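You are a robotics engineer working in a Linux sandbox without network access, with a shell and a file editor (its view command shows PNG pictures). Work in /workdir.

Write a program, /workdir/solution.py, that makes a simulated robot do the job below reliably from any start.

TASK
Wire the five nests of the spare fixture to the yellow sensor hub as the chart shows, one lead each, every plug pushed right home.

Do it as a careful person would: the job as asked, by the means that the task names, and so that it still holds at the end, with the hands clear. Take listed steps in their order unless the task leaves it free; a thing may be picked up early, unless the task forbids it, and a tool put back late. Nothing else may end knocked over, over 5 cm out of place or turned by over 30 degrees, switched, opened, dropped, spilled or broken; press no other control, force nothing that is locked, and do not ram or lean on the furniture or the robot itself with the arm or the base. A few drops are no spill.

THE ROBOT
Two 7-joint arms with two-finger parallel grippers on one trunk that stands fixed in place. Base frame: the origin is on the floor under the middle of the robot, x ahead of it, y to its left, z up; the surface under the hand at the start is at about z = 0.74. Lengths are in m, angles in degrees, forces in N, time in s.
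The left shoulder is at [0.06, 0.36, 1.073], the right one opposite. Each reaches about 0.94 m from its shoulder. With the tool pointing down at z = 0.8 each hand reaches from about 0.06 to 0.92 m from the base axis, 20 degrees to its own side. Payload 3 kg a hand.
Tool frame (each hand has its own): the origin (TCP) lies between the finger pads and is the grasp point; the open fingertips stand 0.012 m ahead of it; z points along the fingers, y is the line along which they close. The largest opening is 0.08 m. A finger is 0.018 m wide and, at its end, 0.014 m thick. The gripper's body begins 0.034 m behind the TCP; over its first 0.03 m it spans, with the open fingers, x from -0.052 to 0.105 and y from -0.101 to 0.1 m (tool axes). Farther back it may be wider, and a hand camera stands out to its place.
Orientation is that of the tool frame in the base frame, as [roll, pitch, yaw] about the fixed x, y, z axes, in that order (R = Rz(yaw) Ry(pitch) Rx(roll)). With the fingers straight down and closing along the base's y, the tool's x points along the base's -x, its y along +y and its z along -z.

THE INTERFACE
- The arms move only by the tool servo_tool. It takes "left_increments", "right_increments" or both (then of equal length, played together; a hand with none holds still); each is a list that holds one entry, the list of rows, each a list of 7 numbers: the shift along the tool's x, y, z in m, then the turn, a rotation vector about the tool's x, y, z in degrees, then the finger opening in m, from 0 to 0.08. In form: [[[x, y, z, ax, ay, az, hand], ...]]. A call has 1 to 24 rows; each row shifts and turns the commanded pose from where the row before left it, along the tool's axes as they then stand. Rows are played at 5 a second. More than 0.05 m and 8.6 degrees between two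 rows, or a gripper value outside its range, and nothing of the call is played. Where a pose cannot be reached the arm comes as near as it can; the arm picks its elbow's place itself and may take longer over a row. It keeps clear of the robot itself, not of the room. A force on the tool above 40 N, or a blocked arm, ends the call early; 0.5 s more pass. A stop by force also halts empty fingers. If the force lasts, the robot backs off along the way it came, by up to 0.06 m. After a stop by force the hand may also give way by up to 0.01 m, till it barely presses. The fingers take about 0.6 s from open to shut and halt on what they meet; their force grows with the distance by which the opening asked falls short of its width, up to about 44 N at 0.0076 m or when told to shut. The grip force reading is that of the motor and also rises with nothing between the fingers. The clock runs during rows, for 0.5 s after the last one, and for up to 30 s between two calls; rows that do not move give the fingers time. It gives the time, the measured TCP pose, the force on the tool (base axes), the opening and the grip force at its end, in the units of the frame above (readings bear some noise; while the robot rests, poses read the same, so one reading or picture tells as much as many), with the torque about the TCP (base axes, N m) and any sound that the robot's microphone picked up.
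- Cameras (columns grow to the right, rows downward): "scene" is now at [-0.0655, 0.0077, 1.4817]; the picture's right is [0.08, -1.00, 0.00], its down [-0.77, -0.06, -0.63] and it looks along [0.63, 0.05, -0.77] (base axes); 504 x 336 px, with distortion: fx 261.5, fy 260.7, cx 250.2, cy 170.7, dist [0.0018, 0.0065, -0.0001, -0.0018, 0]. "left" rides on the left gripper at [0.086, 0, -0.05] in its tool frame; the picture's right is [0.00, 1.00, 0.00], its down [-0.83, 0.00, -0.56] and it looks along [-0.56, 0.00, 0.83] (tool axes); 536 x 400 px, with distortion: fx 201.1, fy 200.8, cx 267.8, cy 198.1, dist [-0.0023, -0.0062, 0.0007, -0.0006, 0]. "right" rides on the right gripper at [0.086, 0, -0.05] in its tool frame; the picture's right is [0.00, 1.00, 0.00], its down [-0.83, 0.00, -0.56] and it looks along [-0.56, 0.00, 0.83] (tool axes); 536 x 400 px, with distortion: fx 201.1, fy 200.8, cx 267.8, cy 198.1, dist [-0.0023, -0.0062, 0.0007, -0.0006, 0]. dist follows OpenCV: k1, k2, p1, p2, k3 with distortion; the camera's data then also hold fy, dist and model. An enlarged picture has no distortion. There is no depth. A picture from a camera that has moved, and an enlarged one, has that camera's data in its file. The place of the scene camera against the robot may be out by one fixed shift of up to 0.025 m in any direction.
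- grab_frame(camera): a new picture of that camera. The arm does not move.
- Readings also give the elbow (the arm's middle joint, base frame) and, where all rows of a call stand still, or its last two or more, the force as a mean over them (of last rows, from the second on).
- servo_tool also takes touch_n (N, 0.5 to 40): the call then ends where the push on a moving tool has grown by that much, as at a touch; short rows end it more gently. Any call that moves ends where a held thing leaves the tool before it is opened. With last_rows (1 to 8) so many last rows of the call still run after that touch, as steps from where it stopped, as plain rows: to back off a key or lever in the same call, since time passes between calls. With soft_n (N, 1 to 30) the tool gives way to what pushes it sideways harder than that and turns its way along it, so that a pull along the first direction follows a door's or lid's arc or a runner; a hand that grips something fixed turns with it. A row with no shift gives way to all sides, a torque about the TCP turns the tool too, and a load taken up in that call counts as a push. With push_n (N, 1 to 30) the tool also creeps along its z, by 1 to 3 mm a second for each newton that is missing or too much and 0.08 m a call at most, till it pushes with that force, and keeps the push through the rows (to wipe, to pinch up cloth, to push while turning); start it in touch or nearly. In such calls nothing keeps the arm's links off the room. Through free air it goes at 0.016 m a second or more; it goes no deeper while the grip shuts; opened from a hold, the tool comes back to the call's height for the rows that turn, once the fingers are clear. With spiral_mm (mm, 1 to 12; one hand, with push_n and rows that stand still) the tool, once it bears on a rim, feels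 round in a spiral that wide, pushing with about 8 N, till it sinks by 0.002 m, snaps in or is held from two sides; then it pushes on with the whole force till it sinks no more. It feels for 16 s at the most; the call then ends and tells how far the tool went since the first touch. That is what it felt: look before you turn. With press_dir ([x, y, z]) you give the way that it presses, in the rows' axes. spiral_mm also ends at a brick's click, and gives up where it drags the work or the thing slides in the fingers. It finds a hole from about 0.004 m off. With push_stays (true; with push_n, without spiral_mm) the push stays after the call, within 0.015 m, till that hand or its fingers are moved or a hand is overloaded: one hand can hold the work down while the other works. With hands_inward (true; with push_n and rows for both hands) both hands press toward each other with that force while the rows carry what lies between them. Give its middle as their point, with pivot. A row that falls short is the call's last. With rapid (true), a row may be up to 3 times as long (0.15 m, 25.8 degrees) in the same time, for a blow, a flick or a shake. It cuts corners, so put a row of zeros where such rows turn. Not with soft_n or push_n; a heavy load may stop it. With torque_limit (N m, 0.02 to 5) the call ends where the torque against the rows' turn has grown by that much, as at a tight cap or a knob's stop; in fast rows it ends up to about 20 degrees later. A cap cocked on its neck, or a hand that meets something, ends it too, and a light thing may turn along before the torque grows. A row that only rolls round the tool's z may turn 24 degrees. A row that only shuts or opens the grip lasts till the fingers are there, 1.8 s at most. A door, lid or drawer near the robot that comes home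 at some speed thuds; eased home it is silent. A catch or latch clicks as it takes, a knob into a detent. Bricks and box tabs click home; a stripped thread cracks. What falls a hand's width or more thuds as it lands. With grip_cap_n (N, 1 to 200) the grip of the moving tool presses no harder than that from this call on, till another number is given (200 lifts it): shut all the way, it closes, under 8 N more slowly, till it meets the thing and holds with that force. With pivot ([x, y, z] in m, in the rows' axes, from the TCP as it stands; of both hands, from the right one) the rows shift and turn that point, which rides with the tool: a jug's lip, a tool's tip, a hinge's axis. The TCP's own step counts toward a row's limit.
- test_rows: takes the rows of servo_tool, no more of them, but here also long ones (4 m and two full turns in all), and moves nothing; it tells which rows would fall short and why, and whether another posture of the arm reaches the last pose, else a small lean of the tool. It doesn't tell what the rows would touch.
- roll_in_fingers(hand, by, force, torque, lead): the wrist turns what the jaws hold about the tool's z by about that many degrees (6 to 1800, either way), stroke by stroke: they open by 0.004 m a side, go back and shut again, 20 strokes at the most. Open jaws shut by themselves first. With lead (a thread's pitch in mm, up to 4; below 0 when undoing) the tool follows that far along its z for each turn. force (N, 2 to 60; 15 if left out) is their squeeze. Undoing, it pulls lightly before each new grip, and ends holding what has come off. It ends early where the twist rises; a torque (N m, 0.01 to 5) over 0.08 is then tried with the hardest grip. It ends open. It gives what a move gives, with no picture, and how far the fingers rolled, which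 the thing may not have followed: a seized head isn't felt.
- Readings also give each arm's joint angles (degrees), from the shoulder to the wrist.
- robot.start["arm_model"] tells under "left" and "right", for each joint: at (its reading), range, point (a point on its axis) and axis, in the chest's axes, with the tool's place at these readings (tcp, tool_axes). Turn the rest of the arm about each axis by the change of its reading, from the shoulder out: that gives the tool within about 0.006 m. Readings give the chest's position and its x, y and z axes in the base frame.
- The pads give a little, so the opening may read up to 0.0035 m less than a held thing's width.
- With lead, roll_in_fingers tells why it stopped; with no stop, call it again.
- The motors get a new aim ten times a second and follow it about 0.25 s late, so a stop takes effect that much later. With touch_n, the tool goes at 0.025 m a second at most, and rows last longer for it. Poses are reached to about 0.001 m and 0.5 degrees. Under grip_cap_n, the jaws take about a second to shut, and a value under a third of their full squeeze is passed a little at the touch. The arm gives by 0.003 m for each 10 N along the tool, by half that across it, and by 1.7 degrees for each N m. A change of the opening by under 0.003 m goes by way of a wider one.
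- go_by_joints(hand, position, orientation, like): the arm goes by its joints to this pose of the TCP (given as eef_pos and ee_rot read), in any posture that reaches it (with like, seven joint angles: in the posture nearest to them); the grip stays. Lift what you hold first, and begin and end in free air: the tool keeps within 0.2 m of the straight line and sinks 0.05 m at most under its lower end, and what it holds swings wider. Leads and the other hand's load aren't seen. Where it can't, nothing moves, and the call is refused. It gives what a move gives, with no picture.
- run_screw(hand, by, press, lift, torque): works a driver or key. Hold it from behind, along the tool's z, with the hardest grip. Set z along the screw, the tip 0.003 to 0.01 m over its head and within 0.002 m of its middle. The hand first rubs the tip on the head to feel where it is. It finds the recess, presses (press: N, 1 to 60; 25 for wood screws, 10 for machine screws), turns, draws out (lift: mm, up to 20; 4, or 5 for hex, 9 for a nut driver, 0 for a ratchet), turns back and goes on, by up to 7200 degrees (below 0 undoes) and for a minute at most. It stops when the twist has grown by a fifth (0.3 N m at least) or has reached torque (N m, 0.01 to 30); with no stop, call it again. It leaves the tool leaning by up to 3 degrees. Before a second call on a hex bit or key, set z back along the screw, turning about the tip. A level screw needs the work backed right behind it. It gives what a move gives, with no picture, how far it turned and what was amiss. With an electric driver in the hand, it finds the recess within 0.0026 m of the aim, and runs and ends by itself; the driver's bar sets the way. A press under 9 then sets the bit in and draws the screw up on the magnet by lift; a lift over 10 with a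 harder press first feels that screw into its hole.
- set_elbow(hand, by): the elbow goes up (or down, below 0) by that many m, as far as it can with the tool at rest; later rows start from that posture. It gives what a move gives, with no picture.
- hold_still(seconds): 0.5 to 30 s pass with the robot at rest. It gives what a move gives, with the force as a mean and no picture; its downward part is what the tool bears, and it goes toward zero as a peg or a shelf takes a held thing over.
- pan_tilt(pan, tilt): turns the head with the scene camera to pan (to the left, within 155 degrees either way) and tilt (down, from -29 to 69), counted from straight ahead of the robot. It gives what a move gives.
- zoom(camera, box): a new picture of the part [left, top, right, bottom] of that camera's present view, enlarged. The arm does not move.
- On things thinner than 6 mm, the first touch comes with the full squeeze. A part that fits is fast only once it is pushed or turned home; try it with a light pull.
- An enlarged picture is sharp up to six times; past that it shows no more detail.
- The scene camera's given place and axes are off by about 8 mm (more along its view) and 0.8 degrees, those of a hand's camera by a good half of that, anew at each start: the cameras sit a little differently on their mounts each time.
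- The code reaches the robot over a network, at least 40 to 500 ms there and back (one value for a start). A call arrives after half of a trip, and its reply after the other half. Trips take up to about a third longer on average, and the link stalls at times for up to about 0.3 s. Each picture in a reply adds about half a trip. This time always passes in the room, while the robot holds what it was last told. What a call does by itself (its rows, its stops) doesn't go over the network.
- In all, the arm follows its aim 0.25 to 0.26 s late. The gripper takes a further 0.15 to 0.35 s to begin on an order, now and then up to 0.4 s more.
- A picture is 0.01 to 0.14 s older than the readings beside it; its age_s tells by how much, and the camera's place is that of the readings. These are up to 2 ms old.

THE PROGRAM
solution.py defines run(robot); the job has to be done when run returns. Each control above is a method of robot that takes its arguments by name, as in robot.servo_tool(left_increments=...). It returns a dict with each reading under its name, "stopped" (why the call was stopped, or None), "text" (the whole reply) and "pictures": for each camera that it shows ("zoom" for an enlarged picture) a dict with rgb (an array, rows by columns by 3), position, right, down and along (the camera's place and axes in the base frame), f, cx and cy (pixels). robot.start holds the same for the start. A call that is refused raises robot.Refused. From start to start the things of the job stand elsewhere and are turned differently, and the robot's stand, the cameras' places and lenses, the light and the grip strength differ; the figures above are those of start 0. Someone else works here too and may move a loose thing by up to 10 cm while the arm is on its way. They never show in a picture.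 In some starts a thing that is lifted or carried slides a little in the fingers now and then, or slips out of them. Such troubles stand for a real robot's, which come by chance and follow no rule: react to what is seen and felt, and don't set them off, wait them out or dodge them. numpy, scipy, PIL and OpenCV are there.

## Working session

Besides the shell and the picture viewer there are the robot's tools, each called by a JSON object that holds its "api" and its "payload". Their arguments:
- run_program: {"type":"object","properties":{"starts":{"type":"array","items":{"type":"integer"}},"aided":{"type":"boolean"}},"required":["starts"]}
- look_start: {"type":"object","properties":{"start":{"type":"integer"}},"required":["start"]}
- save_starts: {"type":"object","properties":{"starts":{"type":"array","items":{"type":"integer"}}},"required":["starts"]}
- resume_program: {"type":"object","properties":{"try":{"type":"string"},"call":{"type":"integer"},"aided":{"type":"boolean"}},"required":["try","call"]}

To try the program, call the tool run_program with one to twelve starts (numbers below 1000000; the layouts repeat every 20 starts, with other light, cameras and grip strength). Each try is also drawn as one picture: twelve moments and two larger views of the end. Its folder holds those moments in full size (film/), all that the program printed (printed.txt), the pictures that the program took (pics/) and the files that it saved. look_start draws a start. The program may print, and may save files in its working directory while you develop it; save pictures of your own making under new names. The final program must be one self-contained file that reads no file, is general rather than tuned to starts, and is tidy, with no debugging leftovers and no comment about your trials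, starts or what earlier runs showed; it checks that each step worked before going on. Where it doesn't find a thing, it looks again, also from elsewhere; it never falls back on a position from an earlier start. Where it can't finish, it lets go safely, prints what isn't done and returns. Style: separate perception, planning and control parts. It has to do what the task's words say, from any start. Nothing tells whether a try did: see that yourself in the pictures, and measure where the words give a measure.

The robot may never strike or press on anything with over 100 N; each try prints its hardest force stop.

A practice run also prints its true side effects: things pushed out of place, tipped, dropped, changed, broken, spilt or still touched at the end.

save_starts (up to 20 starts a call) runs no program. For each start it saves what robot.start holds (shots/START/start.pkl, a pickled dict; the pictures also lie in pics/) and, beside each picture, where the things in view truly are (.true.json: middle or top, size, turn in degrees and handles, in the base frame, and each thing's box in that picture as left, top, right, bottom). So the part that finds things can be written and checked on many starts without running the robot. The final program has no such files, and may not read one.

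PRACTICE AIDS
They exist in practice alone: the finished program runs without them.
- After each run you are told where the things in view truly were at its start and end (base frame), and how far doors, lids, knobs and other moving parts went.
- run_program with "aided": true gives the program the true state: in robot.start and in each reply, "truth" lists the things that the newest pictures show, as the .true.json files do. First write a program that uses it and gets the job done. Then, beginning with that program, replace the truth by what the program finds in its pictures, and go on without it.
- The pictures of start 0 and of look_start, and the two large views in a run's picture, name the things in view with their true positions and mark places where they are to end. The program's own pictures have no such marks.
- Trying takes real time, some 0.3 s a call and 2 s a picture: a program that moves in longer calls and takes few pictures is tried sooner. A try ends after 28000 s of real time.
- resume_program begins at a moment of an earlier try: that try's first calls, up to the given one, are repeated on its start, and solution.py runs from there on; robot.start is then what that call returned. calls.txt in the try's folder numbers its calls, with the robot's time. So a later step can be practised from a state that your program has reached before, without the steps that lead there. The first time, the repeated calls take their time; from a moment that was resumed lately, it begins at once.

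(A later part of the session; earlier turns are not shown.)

```bash
cd /workdir && ls && wc -l src/*.py && cat build.sh && cat src/0_head.py src/1_perc.py
```

```text
body.py
build.sh
geo.py
lib.py
mont.py
mot.py
pics
runs
shots
show.sh
solution.py
src
src_016
src_020
src_023
src_024
start0
t1.py
t10.py
t11.py
t12.py
t13.py
t14.py
t15.py
t16.py
t17.py
t18.py
t19.py
t2.py
t3.py
t4.py
t5.py
t6.py
t7.py
t8.py
t9.py
t_sock.py
tmp
   53 src/0_head.py
  515 src/1_perc.py
  303 src/2_plan.py
  126 src/3_ctl.py
  499 src/4_job.py
   75 src/dev.py
   79 src/x1.py
   20 src/x2.py
    5 src/x3.py
 1675 total
#!/bin/bash
cd /workdir
if [ "$1" = final ]; then cat src/0_head.py src/1_perc.py src/2_plan.py src/3_ctl.py src/4_job.py > solution.py
else cat src/0_head.py src/1_perc.py src/2_plan.py src/3_ctl.py src/4_job.py $1 src/dev.py > solution.py; fi
python3 -c "exec(open('solution.py').read())"
"""Wire the five nests of the spare fixture to the sensor hub, as the chart shows.

Each lead is lifted by one plug, so that the other one hangs straight down. The free hand takes
the hanging plug at a slant that suits the upright sockets; then the hands change places and the
first hand does likewise. The plugs are measured in the fingers, pushed home and tried by a pull.
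Lengths are in metres, angles in degrees, forces in newtons.
"""
from contextlib import suppress
from dataclasses import dataclass
from itertools import product

import cv2
import numpy as np
from scipy.ndimage import maximum_filter
from scipy.optimize import least_squares, linear_sum_assignment
from scipy.spatial.transform import Rotation

HANDS = ("left", "right")
SIDE = {"left": 1, "right": -1}
OTHER = {"left": "right", "right": "left"}
UP = np.array([0.0, 0.0, 1.0])
FINGERS_DOWN = np.diag([-1.0, 1.0, -1.0])
SHOULDER = {hand: np.array([0.06, 0.36 * SIDE[hand], 1.073]) for hand in HANDS}
ARM_LENGTH, WRIST_BEHIND, WRIST_ASIDE = 0.719, 0.207, 0.088

TABLE_Z = 0.74
SOCKET_HEIGHT = 0.034
NEST_PITCH, HUB_PITCH = 0.093, 0.054
PLUG_LENGTH, PLUG_RADIUS, PIN_LENGTH = 0.058, 0.007, 0.012


def unit(vectors):
    vectors = np.asarray(vectors, float)
    return vectors / np.linalg.norm(vectors, axis=-1, keepdims=True)


def level(heading):
    """The horizontal direction at this heading."""
    angle = np.radians(heading)
    return np.stack([np.cos(angle), np.sin(angle), np.zeros_like(angle)], axis=-1)


def heading_of(vector):
    return np.degrees(np.arctan2(vector[1], vector[0]))


def wrapped(angle, near):
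    """The same direction as `angle`, within half a turn of `near`."""
    return near + (angle - near + 180) % 360 - 180


class Trouble(Exception):
    """A step did not work."""


# -------------------------------------------------------------------------------- perception

class View:
    """A picture with its camera. `error` shifts and turns the camera along its own axes."""

    def __init__(self, picture, error=np.zeros(6)):
        self.picture = picture
        self.rgb = picture["rgb"]
        given = np.array([picture["right"], picture["down"], picture["along"]], float)
        self.eye = np.array(picture["position"], float) + error[:3] @ given
        self.axes = Rotation.from_rotvec(error[3:]).as_matrix() @ given

    def project(self, points):
        seen = (np.asarray(points, float) - self.eye) @ self.axes.T
        depth = np.maximum(seen[..., 2], 1e-3)
        x, y = np.clip(seen[..., 0] / depth, -2, 2), np.clip(seen[..., 1] / depth, -2, 2)
        k1, k2, p1, p2, k3 = self.picture.get("dist", np.zeros(5))
        r2 = x * x + y * y
        bend = 1 + r2 * (k1 + r2 * (k2 + r2 * k3))
        u = x * bend + 2 * p1 * x * y + p2 * (r2 + 2 * x * x)
        v = y * bend + 2 * p2 * x * y + p1 * (r2 + 2 * y * y)
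        f = self.picture["f"]
        return np.stack([u * f + self.picture["cx"], v * self.picture.get("fy", f) + self.picture["cy"]], -1)

    def shows(self, points):
        pixels = self.project(points)
        return np.all((pixels >= 0) & (pixels <= np.array(self.rgb.shape[1::-1]) - 1), axis=-1)

    def colours(self, points):
        """The colours that the picture shows at these points of the room."""
        pixels = self.project(points).astype(np.float32)
        flat = np.pad(pixels.reshape(-1, 2), ((0, -pixels[..., 0].size % 1000), (0, 0)))
        found = cv2.remap(self.rgb.astype(np.float32), flat.reshape(-1, 1000, 2), None,
                          cv2.INTER_LINEAR, borderMode=cv2.BORDER_REPLICATE)
        return found.reshape(-1, 3)[:pixels[..., 0].size].reshape(*pixels.shape[:-1], 3)

    def on_table(self, pixels):
        """The points of the table that an enlarged picture shows at these pixels."""
        flat = (pixels - [self.picture["cx"], self.picture["cy"]]) / self.picture["f"]
        rays = flat @ self.axes[:2] + self.axes[2]
        return self.eye + rays * (TABLE_Z - self.eye[2]) / rays[:, 2:]

    def cable_at(self, points):
        return yellowness(self.colours(points)) > 0.12

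    def upright(self):
        """An enlarged picture, turned round if it stands on its head."""
        if self.axes[1] @ UP < 0:
            return self
        height, width = self.rgb.shape[:2]
        return View({**self.picture, "rgb": self.rgb[::-1, ::-1].copy(), "position": self.eye,
                     "right": -self.axes[0], "down": -self.axes[1], "along": self.axes[2],
                     "cx": width - 1 - self.picture["cx"], "cy": height - 1 - self.picture["cy"]})


def zoom_box(pixels, shape, margin):
    size = np.array(shape[1::-1], float)
    low, high = pixels.min(0), pixels.max(0)
    half = size / 2 * np.clip(((high - low) / size).max() * margin, 1 / 6, 1)
    middle = np.clip((low + high) / 2, half, size - half)
    return [int(round(edge)) for edge in (*(middle - half), *(middle + half))]


def plane_grid(middle, reach, step):
    """Points of a level plane around `middle`, as an array of x by y by 3."""
    xs, ys = (np.arange(-r, r, step) for r in reach)
    return middle + np.stack(np.meshgrid(xs, ys, [0.0], indexing="ij"), -1)[:, :, 0]


def yellowness(rgb):
    rgb = np.asarray(rgb, np.float32)
    return (np.minimum(rgb[..., 0], rgb[..., 1]) - rgb[..., 2]) / (rgb.sum(-1) + 30)


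def brightness(rgb):
    return np.log(rgb.mean(-1) + 10)


def outlines(mask):
    return cv2.findContours(mask.astype(np.uint8), cv2.RETR_EXTERNAL, cv2.CHAIN_APPROX_NONE)[0]


def find_hub(view):
    """The rough middle of the hub, a yellow bar on the table, or None."""
    step = 0.002
    grid = plane_grid(np.array([0.6, 0, TABLE_Z + 0.025]), (0.35, 0.6), step)
    mask = ((yellowness(view.colours(grid)) > 0.17) & view.shows(grid)).astype(np.uint8)
    mask = cv2.morphologyEx(mask, cv2.MORPH_OPEN, np.ones((5, 5)))
    mask = cv2.morphologyEx(mask, cv2.MORPH_CLOSE, np.ones((19, 19)))
    bars = []
    for outline in outlines(mask):
        (column, row), sides, _ = cv2.minAreaRect(outline)
        misfit = abs(max(sides) * step - 5.4 * HUB_PITCH) + abs(min(sides) * step - 0.075)
        bars.append((misfit, int(row), int(column)))
    return grid[min(bars)[1:]] if bars and min(bars)[0] < 0.1 else None


# The chart seen flat: a yellow label's width, height, pitch and left edge; the sheet's corners.
CHART_LABEL = (150, 54, 70, 420)
CHART_SHEET = ((102, 418), (607, 418), (607, -66), (102, -66))


def find_chart_labels(rgb):
    """The corners of the chart's five yellow labels, from the top down, or None."""
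    labels = []
    for outline in outlines(yellowness(rgb) > 0.17):
        points = cv2.convexHull(outline)[:, 0].astype(np.float32)
        sides = cv2.minAreaRect(points)[1]
        if min(sides) >= 4 and 1.5 < max(sides) / min(sides) < 6 \
                and cv2.contourArea(outline) > 0.45 * sides[0] * sides[1]:
            spread = (points - points.mean(0)) / np.ptp(points, axis=0)
            corners = [points[np.argmax(spread @ way)] for way in ((-1, -1), (1, -1), (1, 1), (-1, 1))]
            labels.append((np.array(corners), max(sides)))
    for top, width in sorted(labels, key=lambda label: label[0][:, 1].mean()):
        stack = [top]
        for corners, size in sorted(labels, key=lambda label: label[0][:, 1].mean()):
            across, down = (corners - stack[-1]).mean(0) / width
            if abs(across) < 0.25 and 0.15 < down < 0.75 and 0.7 < size / width < 1.3:
                stack.append(corners)
        if len(stack) == 5:
            return np.array(stack)
    return None


def glyph_shape(mask):
    """The last character in a mask of writing, at a standard size and with unit norm."""
    boxes = [cv2.boundingRect(outline) for outline in outlines(mask)]
    boxes = [box for box in boxes if 0.35 < box[3] / mask.shape[0] < 0.95]
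    if not boxes:
        return np.zeros(20 * 28)
    x, y, width, height = max(boxes)
    glyph = mask[y:y + height, x:x + width].astype(np.float32)
    glyph = cv2.GaussianBlur(cv2.resize(glyph, (20, 28), interpolation=cv2.INTER_AREA), (0, 0), 1.2)
    return unit(glyph.ravel() - glyph.mean() + 1e-9)


def read_characters(masks, alphabet):
    """For each mask the index of its last character in the alphabet (each once), or None."""
    models = [glyph_shape(cv2.putText(np.zeros((100, 100), np.uint8), character, (15, 80),
                                      cv2.FONT_HERSHEY_SIMPLEX, 2.6, 1, 11)) for character in alphabet]
    likeness = np.array([glyph_shape(mask) for mask in masks]) @ np.array(models).T
    rows, found = linear_sum_assignment(likeness, maximize=True)
    return found if np.sort(likeness[rows, found])[1] > 0.45 else None


def chart_homography(rgb):
    """The map from the picture to the chart's sheet seen flat, or None."""
    labels = find_chart_labels(rgb)
    if labels is None:
        return None
    width, height, pitch, lead_in = CHART_LABEL
    flat = np.array([[(lead_in + x, 20 + pitch * row + y) for x, y in
                      ((0, 0), (width, 0), (width, height), (0, height))] for row in range(5)], np.float32)
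    return cv2.findHomography(labels.reshape(-1, 2), flat.reshape(-1, 2))[0]


def chart_corners(homography):
    """The sheet's corners in the picture: bottom left, bottom right, top right, top left."""
    return cv2.perspectiveTransform(np.float32([CHART_SHEET]), np.linalg.inv(homography))[0]


def read_chart(rgb, homography):
    """The chart's lines as pairs of (nest, hub socket), both counted from 0, or None."""
    width, height, pitch, lead_in = CHART_LABEL
    grey = cv2.warpPerspective(rgb, homography, (lead_in + width, 40 + 5 * pitch))[..., 0]
    paper = np.median(grey[:, lead_in - 40:lead_in - 10])
    letters, digits = [], []
    for row in range(5):
        line = grey[20 + pitch * row:20 + pitch * row + height]
        label = line[2:-2, lead_in + 4:-4]
        letters.append(label < 0.62 * np.percentile(label, 75))
        plates = [cv2.boundingRect(outline) for outline in outlines(cv2.morphologyEx(
            (line[:, :lead_in - 10] < 0.62 * paper).astype(np.uint8), cv2.MORPH_OPEN, np.ones((7, 7))))]
        plates = [plate for plate in plates if plate[3] > 0.6 * height]
        if not plates:
            return None
        x, y, across, tall = max(plates)
        label = line[y + 2:y + tall - 2, max(x + across - width, 0):x + across - 4]
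        digits.append(label > 0.62 * paper)
    nests, sockets = read_characters(digits, "12345"), read_characters(letters, "ABCDE")
    return None if nests is None or sockets is None else sorted(zip(nests.tolist(), sockets.tolist()))


def centre_ring(view, middle):
    """Fit a socket's two circles. Gives their middle, or None where they are not clean."""
    ways, radii = level(np.arange(0, 360, 7.5)), np.arange(0.002, 0.0135, 0.00025)
    design = np.block([[ways[:, :2], np.ones((48, 1)), np.zeros((48, 1))],
                       [ways[:, :2], np.zeros((48, 1)), np.ones((48, 1))]])
    for _ in range(3):
        blue = view.colours(middle + ways[:, None] * radii[:, None])[..., 2]
        slope = np.gradient(cv2.GaussianBlur(blue, (9, 1), 1.5), axis=1)
        weights = [np.maximum(sign * slope, 0) ** 2 * np.exp(-((radii - radius) / 0.002) ** 2) + 1e-9
                   for radius, sign in ((0.005, 1), (0.01, -1))]
        edges = 1000 * np.concatenate([weight @ radii / weight.sum(1) for weight in weights])
        fit = least_squares(lambda q: design @ q - edges, [0, 0, 5, 10], loss="soft_l1", f_scale=0.15)
        middle = middle + np.append(fit.x[:2], 0) / 1000
    return middle if np.median(abs(fit.fun)) < 0.22 else None


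def find_rings(view, around):
    """Middles of the sockets (bright rings round dark holes) that the view shows near a place."""
    grid = plane_grid(np.append(around[:2], TABLE_Z + SOCKET_HEIGHT), (0.15, 0.3), 0.001)
    blue = cv2.GaussianBlur(np.log(view.colours(grid)[..., 2] + 12), (0, 0), 0.8)

    def moved(by):
        return cv2.warpAffine(blue, np.float32([[1, 0, by[0]], [0, 1, by[1]]]), blue.shape[::-1],
                              borderMode=cv2.BORDER_REPLICATE)

    contrasts = [np.minimum(moved(7.5 * way) - moved(2.5 * way), 2 * (moved(7.5 * way) - moved(12 * way)))
                 for way in level(np.arange(0, 360, 22.5))]
    score = np.sort(contrasts, axis=0)[4:9].mean(0)
    peaks = grid[(score == maximum_filter(score, 9)) & (score > 0.18) & view.shows(grid)]
    rings = [centre_ring(view, peak) for peak in peaks]
    return [ring for ring in rings if ring is not None]


def find_row(rings, pitch, middle):
    """The five evenly spaced places, from the left, that most of the rings lie at, or None."""
    rings, best, row = np.array(rings), 0, None
    for a in rings:
        for b in rings:
            steps = np.linalg.norm(b - a) / pitch
            if round(steps) not in (2, 3, 4) or abs(steps - round(steps)) > 0.1 or b[1] > a[1]:
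                continue
            for first in range(round(steps) - 4, 1):
                places = a + np.arange(first, first + 5)[:, None] * unit(b - a) * pitch
                near = np.linalg.norm(rings - places[:, None], axis=2) < 0.012
                seen = near.sum(1)
                merit = np.minimum(seen, 2).sum() + 0.01 * seen.sum() - np.linalg.norm(places[2] - middle) / pitch
                if np.count_nonzero(seen) >= 3 and merit > best:
                    best, row = merit, places
    return row


def locate_sockets(sightings, hub):
    """Fit both rows of sockets, and the errors of the hand cameras, to what these have seen.

    `sightings` lists (hand, view, rings). Gives (the ten sockets, errors by hand), or None.
    """
    rings = [ring for _, _, found in sightings for ring in found]
    hub_row = find_row(rings, HUB_PITCH, hub) if rings else None
    if hub_row is None:
        return None
    others = [ring for ring in rings if np.linalg.norm(hub_row - ring, axis=1).min() > 0.03]
    nest_row = find_row(others, NEST_PITCH, hub_row[2])
    if nest_row is None:
        return None
    guess = np.vstack([nest_row, hub_row])
    matches = []
    for hand, view, found in sightings:
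        found = [ring for ring in found if np.linalg.norm(guess - ring, axis=1).min() < 0.018]
        if len(found) >= 3:
            matches.append((HANDS.index(hand), view.picture, view.project(found),
                            [np.linalg.norm(guess - ring, axis=1).argmin() for ring in found]))
    if any(sum(match[0] == index for match in matches) < 3 for index in (0, 1)):
        return None

    def sockets(q):
        rows = q[12:].reshape(2, 2, 3)
        return guess + np.vstack([shift + np.arange(-2, 3)[:, None] * step for shift, step in rows])

    def misfit(q):
        pixels = [View(picture, q[6 * index:6 * index + 6]).project(sockets(q)[which]) - seen
                  for index, picture, seen, which in matches]
        return np.concatenate([np.vstack(pixels).ravel(), q[:12] * np.tile([20] * 3 + [10] * 3, 2)])

    fit = least_squares(misfit, np.zeros(24), loss="soft_l1", f_scale=0.2, x_scale=0.001)
    if np.median(abs(fit.fun)) > 0.3:
        return None
    return sockets(fit.x), dict(zip(HANDS, fit.x[:12].reshape(2, 6)))


@dataclass
class Plug:
    """A plug's middle, and the unit vector from there to its tip."""
    middle: np.ndarray
    axis: np.ndarray

    def at(self, behind_tip):
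        return self.middle + np.multiply.outer(PLUG_LENGTH / 2 - np.asarray(behind_tip), self.axis)


def plug_likeness(view, middles, axes):
    """How well each guess shows a bright collar, a black body and a yellow cable (good from 1)."""
    across = unit(np.cross(axes, middles - view.eye))

    def colours(places):
        behind, aside = np.array(places).T / 1000
        return view.colours(middles[:, None] + (PLUG_LENGTH / 2 - behind)[:, None] * axes[:, None]
                            + aside[:, None] * across[:, None])

    body = brightness(colours([(29, -3.5), (29, 3.5), (35, 0), (42, -3.5), (42, 3.5), (49, 0), (54.5, 0)]))
    body = (body.mean(1) + np.sort(body)[:, -2]) / 2
    collar = np.sort(brightness(colours([(15, 0), (18, -3), (18, 3), (22, -3), (22, 3)])))[:, 1] - body
    flanks = brightness(colours([(behind, sign * aside) for sign in (-1, 1) for behind, aside in
                                 ((30, 10), (40, 10), (50, 8.5), (56, 7))])) - body[:, None]
    cable = yellowness(colours([(61.5, 0), (65, 0)])).mean(1) - np.maximum(
        yellowness(colours([(54, 0), (18, 0)])).max(1), 0)
    signs = np.stack([collar / 0.5, np.sort(flanks)[:, 3:6].mean(1) / 0.4, cable / 0.08])
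    seen = view.shows(middles + 0.02 * axes) & view.shows(middles - 0.035 * axes)
    return np.where(seen, np.minimum(signs.min(0), 1.5) + 0.05 * (signs.sum(0) + flanks.mean(1)), 0)


PLUG_SIDES = np.array([(3, 4.5), (6, 4.5), (9, 4.5), (14.5, 7.5), (17, 7.5), (20, 7.5), (23, 7.5), (29, 7),
                       (35, 7), (41, 7), (48, 5.6), (51, 4.6), (53.5, 4.05), (56, 3.5)]) / 1000


def plug_outline(plug, eye):
    """Points of a plug's outline as seen from `eye`, the ways across it, and which way it darkens."""
    across = unit(np.cross(plug.axis, plug.middle - eye))
    near = np.cross(plug.axis, across)
    near *= np.sign(near @ (eye - plug.middle))
    behind, radius = PLUG_SIDES.T
    lean = radius[:, None] / ((eye - plug.middle) @ near)
    points = [plug.at(behind) + radius[:, None] * (sign * across * np.sqrt(1 - lean ** 2) + lean * near)
              for sign in (-1, 1)]
    ways = [np.tile(sign * across, (len(behind), 1)) for sign in (-1, 1)]
    black = [behind > 0.0253] * 2
    for behind, radius, outward, silhouette in ((0, 0.0036, 1, True), (0.0253, 0.0069, 1, False),
                                                (PLUG_LENGTH, 0.0031, -1, False)):
        facing = np.sign(outward * plug.axis @ (eye - plug.at(behind))) if silhouette else -1
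        turn = np.radians([-35, -12, 12, 35])[:, None]
        points.append(plug.at(behind) + radius * (np.sin(turn) * across - facing * np.cos(turn) * near))
        ways.append(np.tile(outward * plug.axis, (4, 1)))
        black.append([not silhouette] * 4)
    return np.vstack(points), np.vstack(ways), np.concatenate(black)


def find_edges(view, plug, reach):
    """The edges that the view shows within `reach` of a plug's outline, with a weight for each."""
    points, ways, black = plug_outline(plug, view.eye)
    along = unit(np.cross(ways, points - view.eye))
    offsets = np.linspace(-1.5, 1.5, 41) * reach
    strips = view.colours(points[:, None, None] + offsets[:, None, None] * ways[:, None, None]
                          + np.linspace(-0.0006, 0.0006, 3)[:, None] * along[:, None, None]).mean(2)
    slope = np.gradient(cv2.GaussianBlur(np.sqrt(strips + 5), (7, 1), 1.2), axis=1)
    strength = np.where(black[:, None], np.maximum(slope.mean(2), 0), np.sqrt((slope ** 2).mean(2)))
    peak = np.argmax(strength * np.exp(-(offsets / reach) ** 2), axis=1)
    window = strength ** 2 * (abs(np.arange(41) - peak[:, None]) <= 4) + 1e-12
    found = points + (window @ offsets / window.sum(1))[:, None] * ways
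    normals = unit(np.cross(along, found - view.eye))
    trust = np.where(black | (reach < 0.0018), 1, 0.3)
    return found, normals, np.minimum(np.sqrt(window.sum(1)) / 0.4, 1) * view.shows(found) * trust


def fit_plug(views, guess, shift_slack, turn_slack):
    """Fit the plug's shape to its edges. The slacks tell how far the guess may be off, by axis.

    Gives the plug and the share of its outline that has an edge close by.
    """
    slack = np.concatenate([shift_slack, np.radians(turn_slack)])

    def posed(q):
        return Plug(guess.middle + q[:3] * slack[:3], Rotation.from_rotvec(q[3:] * slack[3:]).apply(guess.axis))

    def misses(q):
        return np.concatenate([((plug_outline(posed(q), view.eye)[0] - found) * normals).sum(1)
                               for view, (found, normals, _) in zip(views, edges)])

    q = np.zeros(6)
    for reach in (0.003, 0.002, 0.0015, 0.001, 0.001):
        edges = [find_edges(view, posed(q), reach) for view in views]
        weights = np.concatenate([weight for _, _, weight in edges])
        for _ in range(3):
            miss = misses(q)
            trust = weights / (reach / 5) / np.sqrt(1 + (miss / (reach / 5)) ** 2)
            slopes = np.stack([(misses(q + step) - miss) / 1e-3 for step in np.eye(6) * 1e-3], 1)
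            q = q - np.linalg.lstsq(np.vstack([slopes * trust[:, None], np.eye(6)]),
                                    np.concatenate([miss * trust, q]), rcond=None)[0]
    return posed(q), np.mean((abs(misses(q)) < 0.0005) * (weights > 0.3))


def best_guesses(view, middles, axes, apart):
    """The likeliest plugs among all pairs of middles and axes, no two of them close together."""
    if not len(middles):
        return []
    likeness = np.array([plug_likeness(view, middles, np.tile(axis, (len(middles), 1))) for axis in axes])
    merit, plugs = likeness.max(0), []
    while merit.max() > 1:
        best = merit.argmax()
        plugs.append(Plug(middles[best], axes[likeness[:, best].argmax()]))
        merit[np.linalg.norm(middles - middles[best], axis=1) < apart] = 0
    return plugs


def find_lying_plugs(view, around, reach):
    """The plugs that lie on the table near a place."""
    grid = plane_grid(np.append(around[:2], TABLE_Z + PLUG_RADIUS), reach, 0.002)
    colours = view.colours(grid)
    light = brightness(colours)
    likely = (maximum_filter(yellowness(colours), 41) > 0.1) & (maximum_filter(light, 15) - light > 0.4)
    guesses = best_guesses(view, grid[likely & view.shows(grid)], level(np.arange(0, 360, 7.5)), 0.012)
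    fits = [fit_plug([view], guess, (0.004, 0.004, 0.0005), (2, 2, 8)) for guess in guesses]
    return [plug for plug, share in fits if share > 0.45]


def tilted(plug, eye, angle):
    """The plug that looks as long from `eye`, but is tilted toward it by this angle."""
    sight = plug.middle - eye
    axis = Rotation.from_rotvec(angle * unit(np.cross(sight, plug.axis)), degrees=True).apply(plug.axis)
    scale = np.linalg.norm(np.cross(axis, sight)) / np.linalg.norm(np.cross(plug.axis, sight))
    return Plug(eye + scale * sight, axis)


def best_fit(views, guesses, shift_slack, turn_slack):
    return max((fit_plug(views, guess, shift_slack, turn_slack) for guess in guesses), key=lambda fit: fit[1])


def find_hanging_plug(view, around, reach, tilt_slack):
    """The plug that hangs, tip down, near a place, or None. A bent cable makes it hang crooked."""
    distance = np.linalg.norm(around - view.eye)
    ahead = unit(around - view.eye)
    across = unit(np.cross(ahead, UP))
    spread = np.arange(-reach, reach, 0.002)
    rays = unit(ahead * distance + spread[:, None, None] * across + spread[:, None] * np.cross(across, ahead))
    rays = rays.reshape(-1, 3)
    rays = rays[brightness(view.colours(view.eye + rays)) < np.log(70)]
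    depths = np.geomspace(max(distance - reach, 0.06), distance + reach + 0.04, 11)
    middles = view.eye + (depths[:, None, None] * rays).reshape(-1, 3)
    axes = unit([tilt * across - UP for tilt in np.linspace(-0.6, 0.6, 9)])
    slacks = [0.02] * 3, [tilt_slack] * 3
    for guess in best_guesses(view, middles, axes, 0.03)[:4]:
        plug, _ = best_fit([view], [tilted(guess, view.eye, n * tilt_slack) for n in (0, -1.3, -2.6, 1.5)], *slacks)
        plug, share = fit_plug([view], plug, *slacks)
        if share > 0.5 and np.linalg.norm(plug.middle - around) < 1.4 * reach:
            return plug
    return None


def find_cable(views, around, reach):
    """Points near a place that all the views show as cable, and the cable's direction at each."""
    grid = plane_grid(np.append(around[:2], TABLE_Z + 0.0025), (reach, reach), 0.002).reshape(-1, 3)
    points = (grid + np.arange(0, 0.12, 0.002)[:, None, None] * UP).reshape(-1, 3)
    for view in views:
        points = points[view.cable_at(points) & view.shows(points)] if len(points) else points
    found = []
    for point in points[::max(len(points) // 80, 1)]:
        near = points[np.linalg.norm(points - point, axis=1) < 0.012]
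        if len(near) > 8:
            spread, ways = np.linalg.eigh(np.cov(near.T))
            if spread[2] > 4 * spread[1]:
                found.append((near.mean(0), ways[:, 2]))
    return found


def find_held_plug(views, known=None):
    """The plug between the fingers, from views in the tool's frame, or None.

    `known` is how it lay before; that is preferred unless the views speak clearly against it.
    """
    middles = np.stack(np.meshgrid(np.arange(-0.014, 0.021, 0.002), np.arange(-0.001, 0.0011, 0.001),
                                   np.arange(-0.004, 0.027, 0.0015)), -1).reshape(-1, 3)
    axes = [np.array([np.sin(slant), 0, np.cos(slant)]) for slant in np.radians((8, 16, 24, 32, 40))]
    guesses = [guess for axis in axes for guess in best_guesses(views[-1], middles, [axis], 1)]
    guesses += [Plug(np.array([x, 0, depth]), axes[2]) for x in (-0.005, 0.002) for depth in (0.008, 0.012, 0.016)]
    guesses += [Plug(np.array([x, 0, depth]), axes[3]) for x in (-0.011, -0.005, 0.008) for depth in (0.008, 0.013)]
    plug, share = best_fit(views, guesses, (0.01, 0.002, 0.01), (3, 12, 3))
    if known:
        same, same_share = fit_plug(views, known, (0.0004, 0.001, 0.0004), (2, 1, 2))
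        if same_share > share - 0.1:
            plug, share = same, same_share
    return plug if share > (0.45 if len(views) > 1 else 0.6) else None


def socket_state(view, mouth):
    """Whether a plug is "home" or "raised" in this socket or it is "empty"; None if it is hidden."""
    guesses = [Plug(mouth + (PLUG_LENGTH / 2 - depth) * UP, -UP) for depth in (PIN_LENGTH, 0.007, 0.002)]
    plug, share = best_fit([view], guesses, (0.001, 0.001, 0.004), (2, 2, 2))
    if share > 0.4:
        return "home" if mouth[2] - plug.at(0)[2] > PIN_LENGTH - 0.0025 else "raised"
    return None if centre_ring(view, mouth) is None else "empty"


class Cameras:
    """Takes pictures, aimed at places of the room, and keeps the cameras' fitted errors."""

    def __init__(self, robot, arms):
        self.robot, self.arms = robot, arms
        self.errors = {camera: np.zeros(6) for camera in (*HANDS, "scene")}
        self.scene = robot.start["pictures"]["scene"]
        self.mounts = {}
        for hand in HANDS:
            picture, pose = robot.start["pictures"][hand], arms.pose[hand]
            self.mounts[hand] = {way: np.array(picture[way]) @ pose.axes for way in ("right", "down", "along")}
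            self.mounts[hand]["position"] = pose.to_tool(picture["position"])

    def frame(self, camera):
        return View(self.robot.grab_frame(camera=camera)["pictures"][camera], self.errors[camera])

    def turn_head(self, pan, tilt):
        self.robot.pan_tilt(pan=pan, tilt=tilt)
        self.scene = self.frame("scene").picture

    def whole(self, camera):
        """The camera's last known whole view: that of a hand in the tool's frame."""
        picture = self.scene if camera == "scene" else {**self.robot.start["pictures"][camera], **self.mounts[camera]}
        return View(picture, self.errors[camera])

    def zoom(self, camera, points, margin=1.1):
        """An enlarged picture that holds these points of the room."""
        whole = self.whole(camera)
        pixels = whole.project(points if camera == "scene" else self.arms.pose[camera].to_tool(points))
        picture = self.robot.zoom(camera=camera, box=zoom_box(pixels, whole.rgb.shape, margin))["pictures"]["zoom"]
        return View(picture, self.errors[camera])

    def around(self, camera, middle, reach):
        """An enlarged picture of a box in the room, given by its middle and half its sides."""
        return self.zoom(camera, middle + np.array(list(product((-1, 1), repeat=3))) * reach, 1)

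    def in_fingers(self, hand):
        """An enlarged picture of what the fingers hold, with its camera in the tool's frame."""
        span = self.arms.pose[hand].to_base([[-0.02, 0, -0.026], [0.022, 0, 0.046]])
        return View({**self.zoom(hand, span).picture, **self.mounts[hand]}, self.errors[hand])
```

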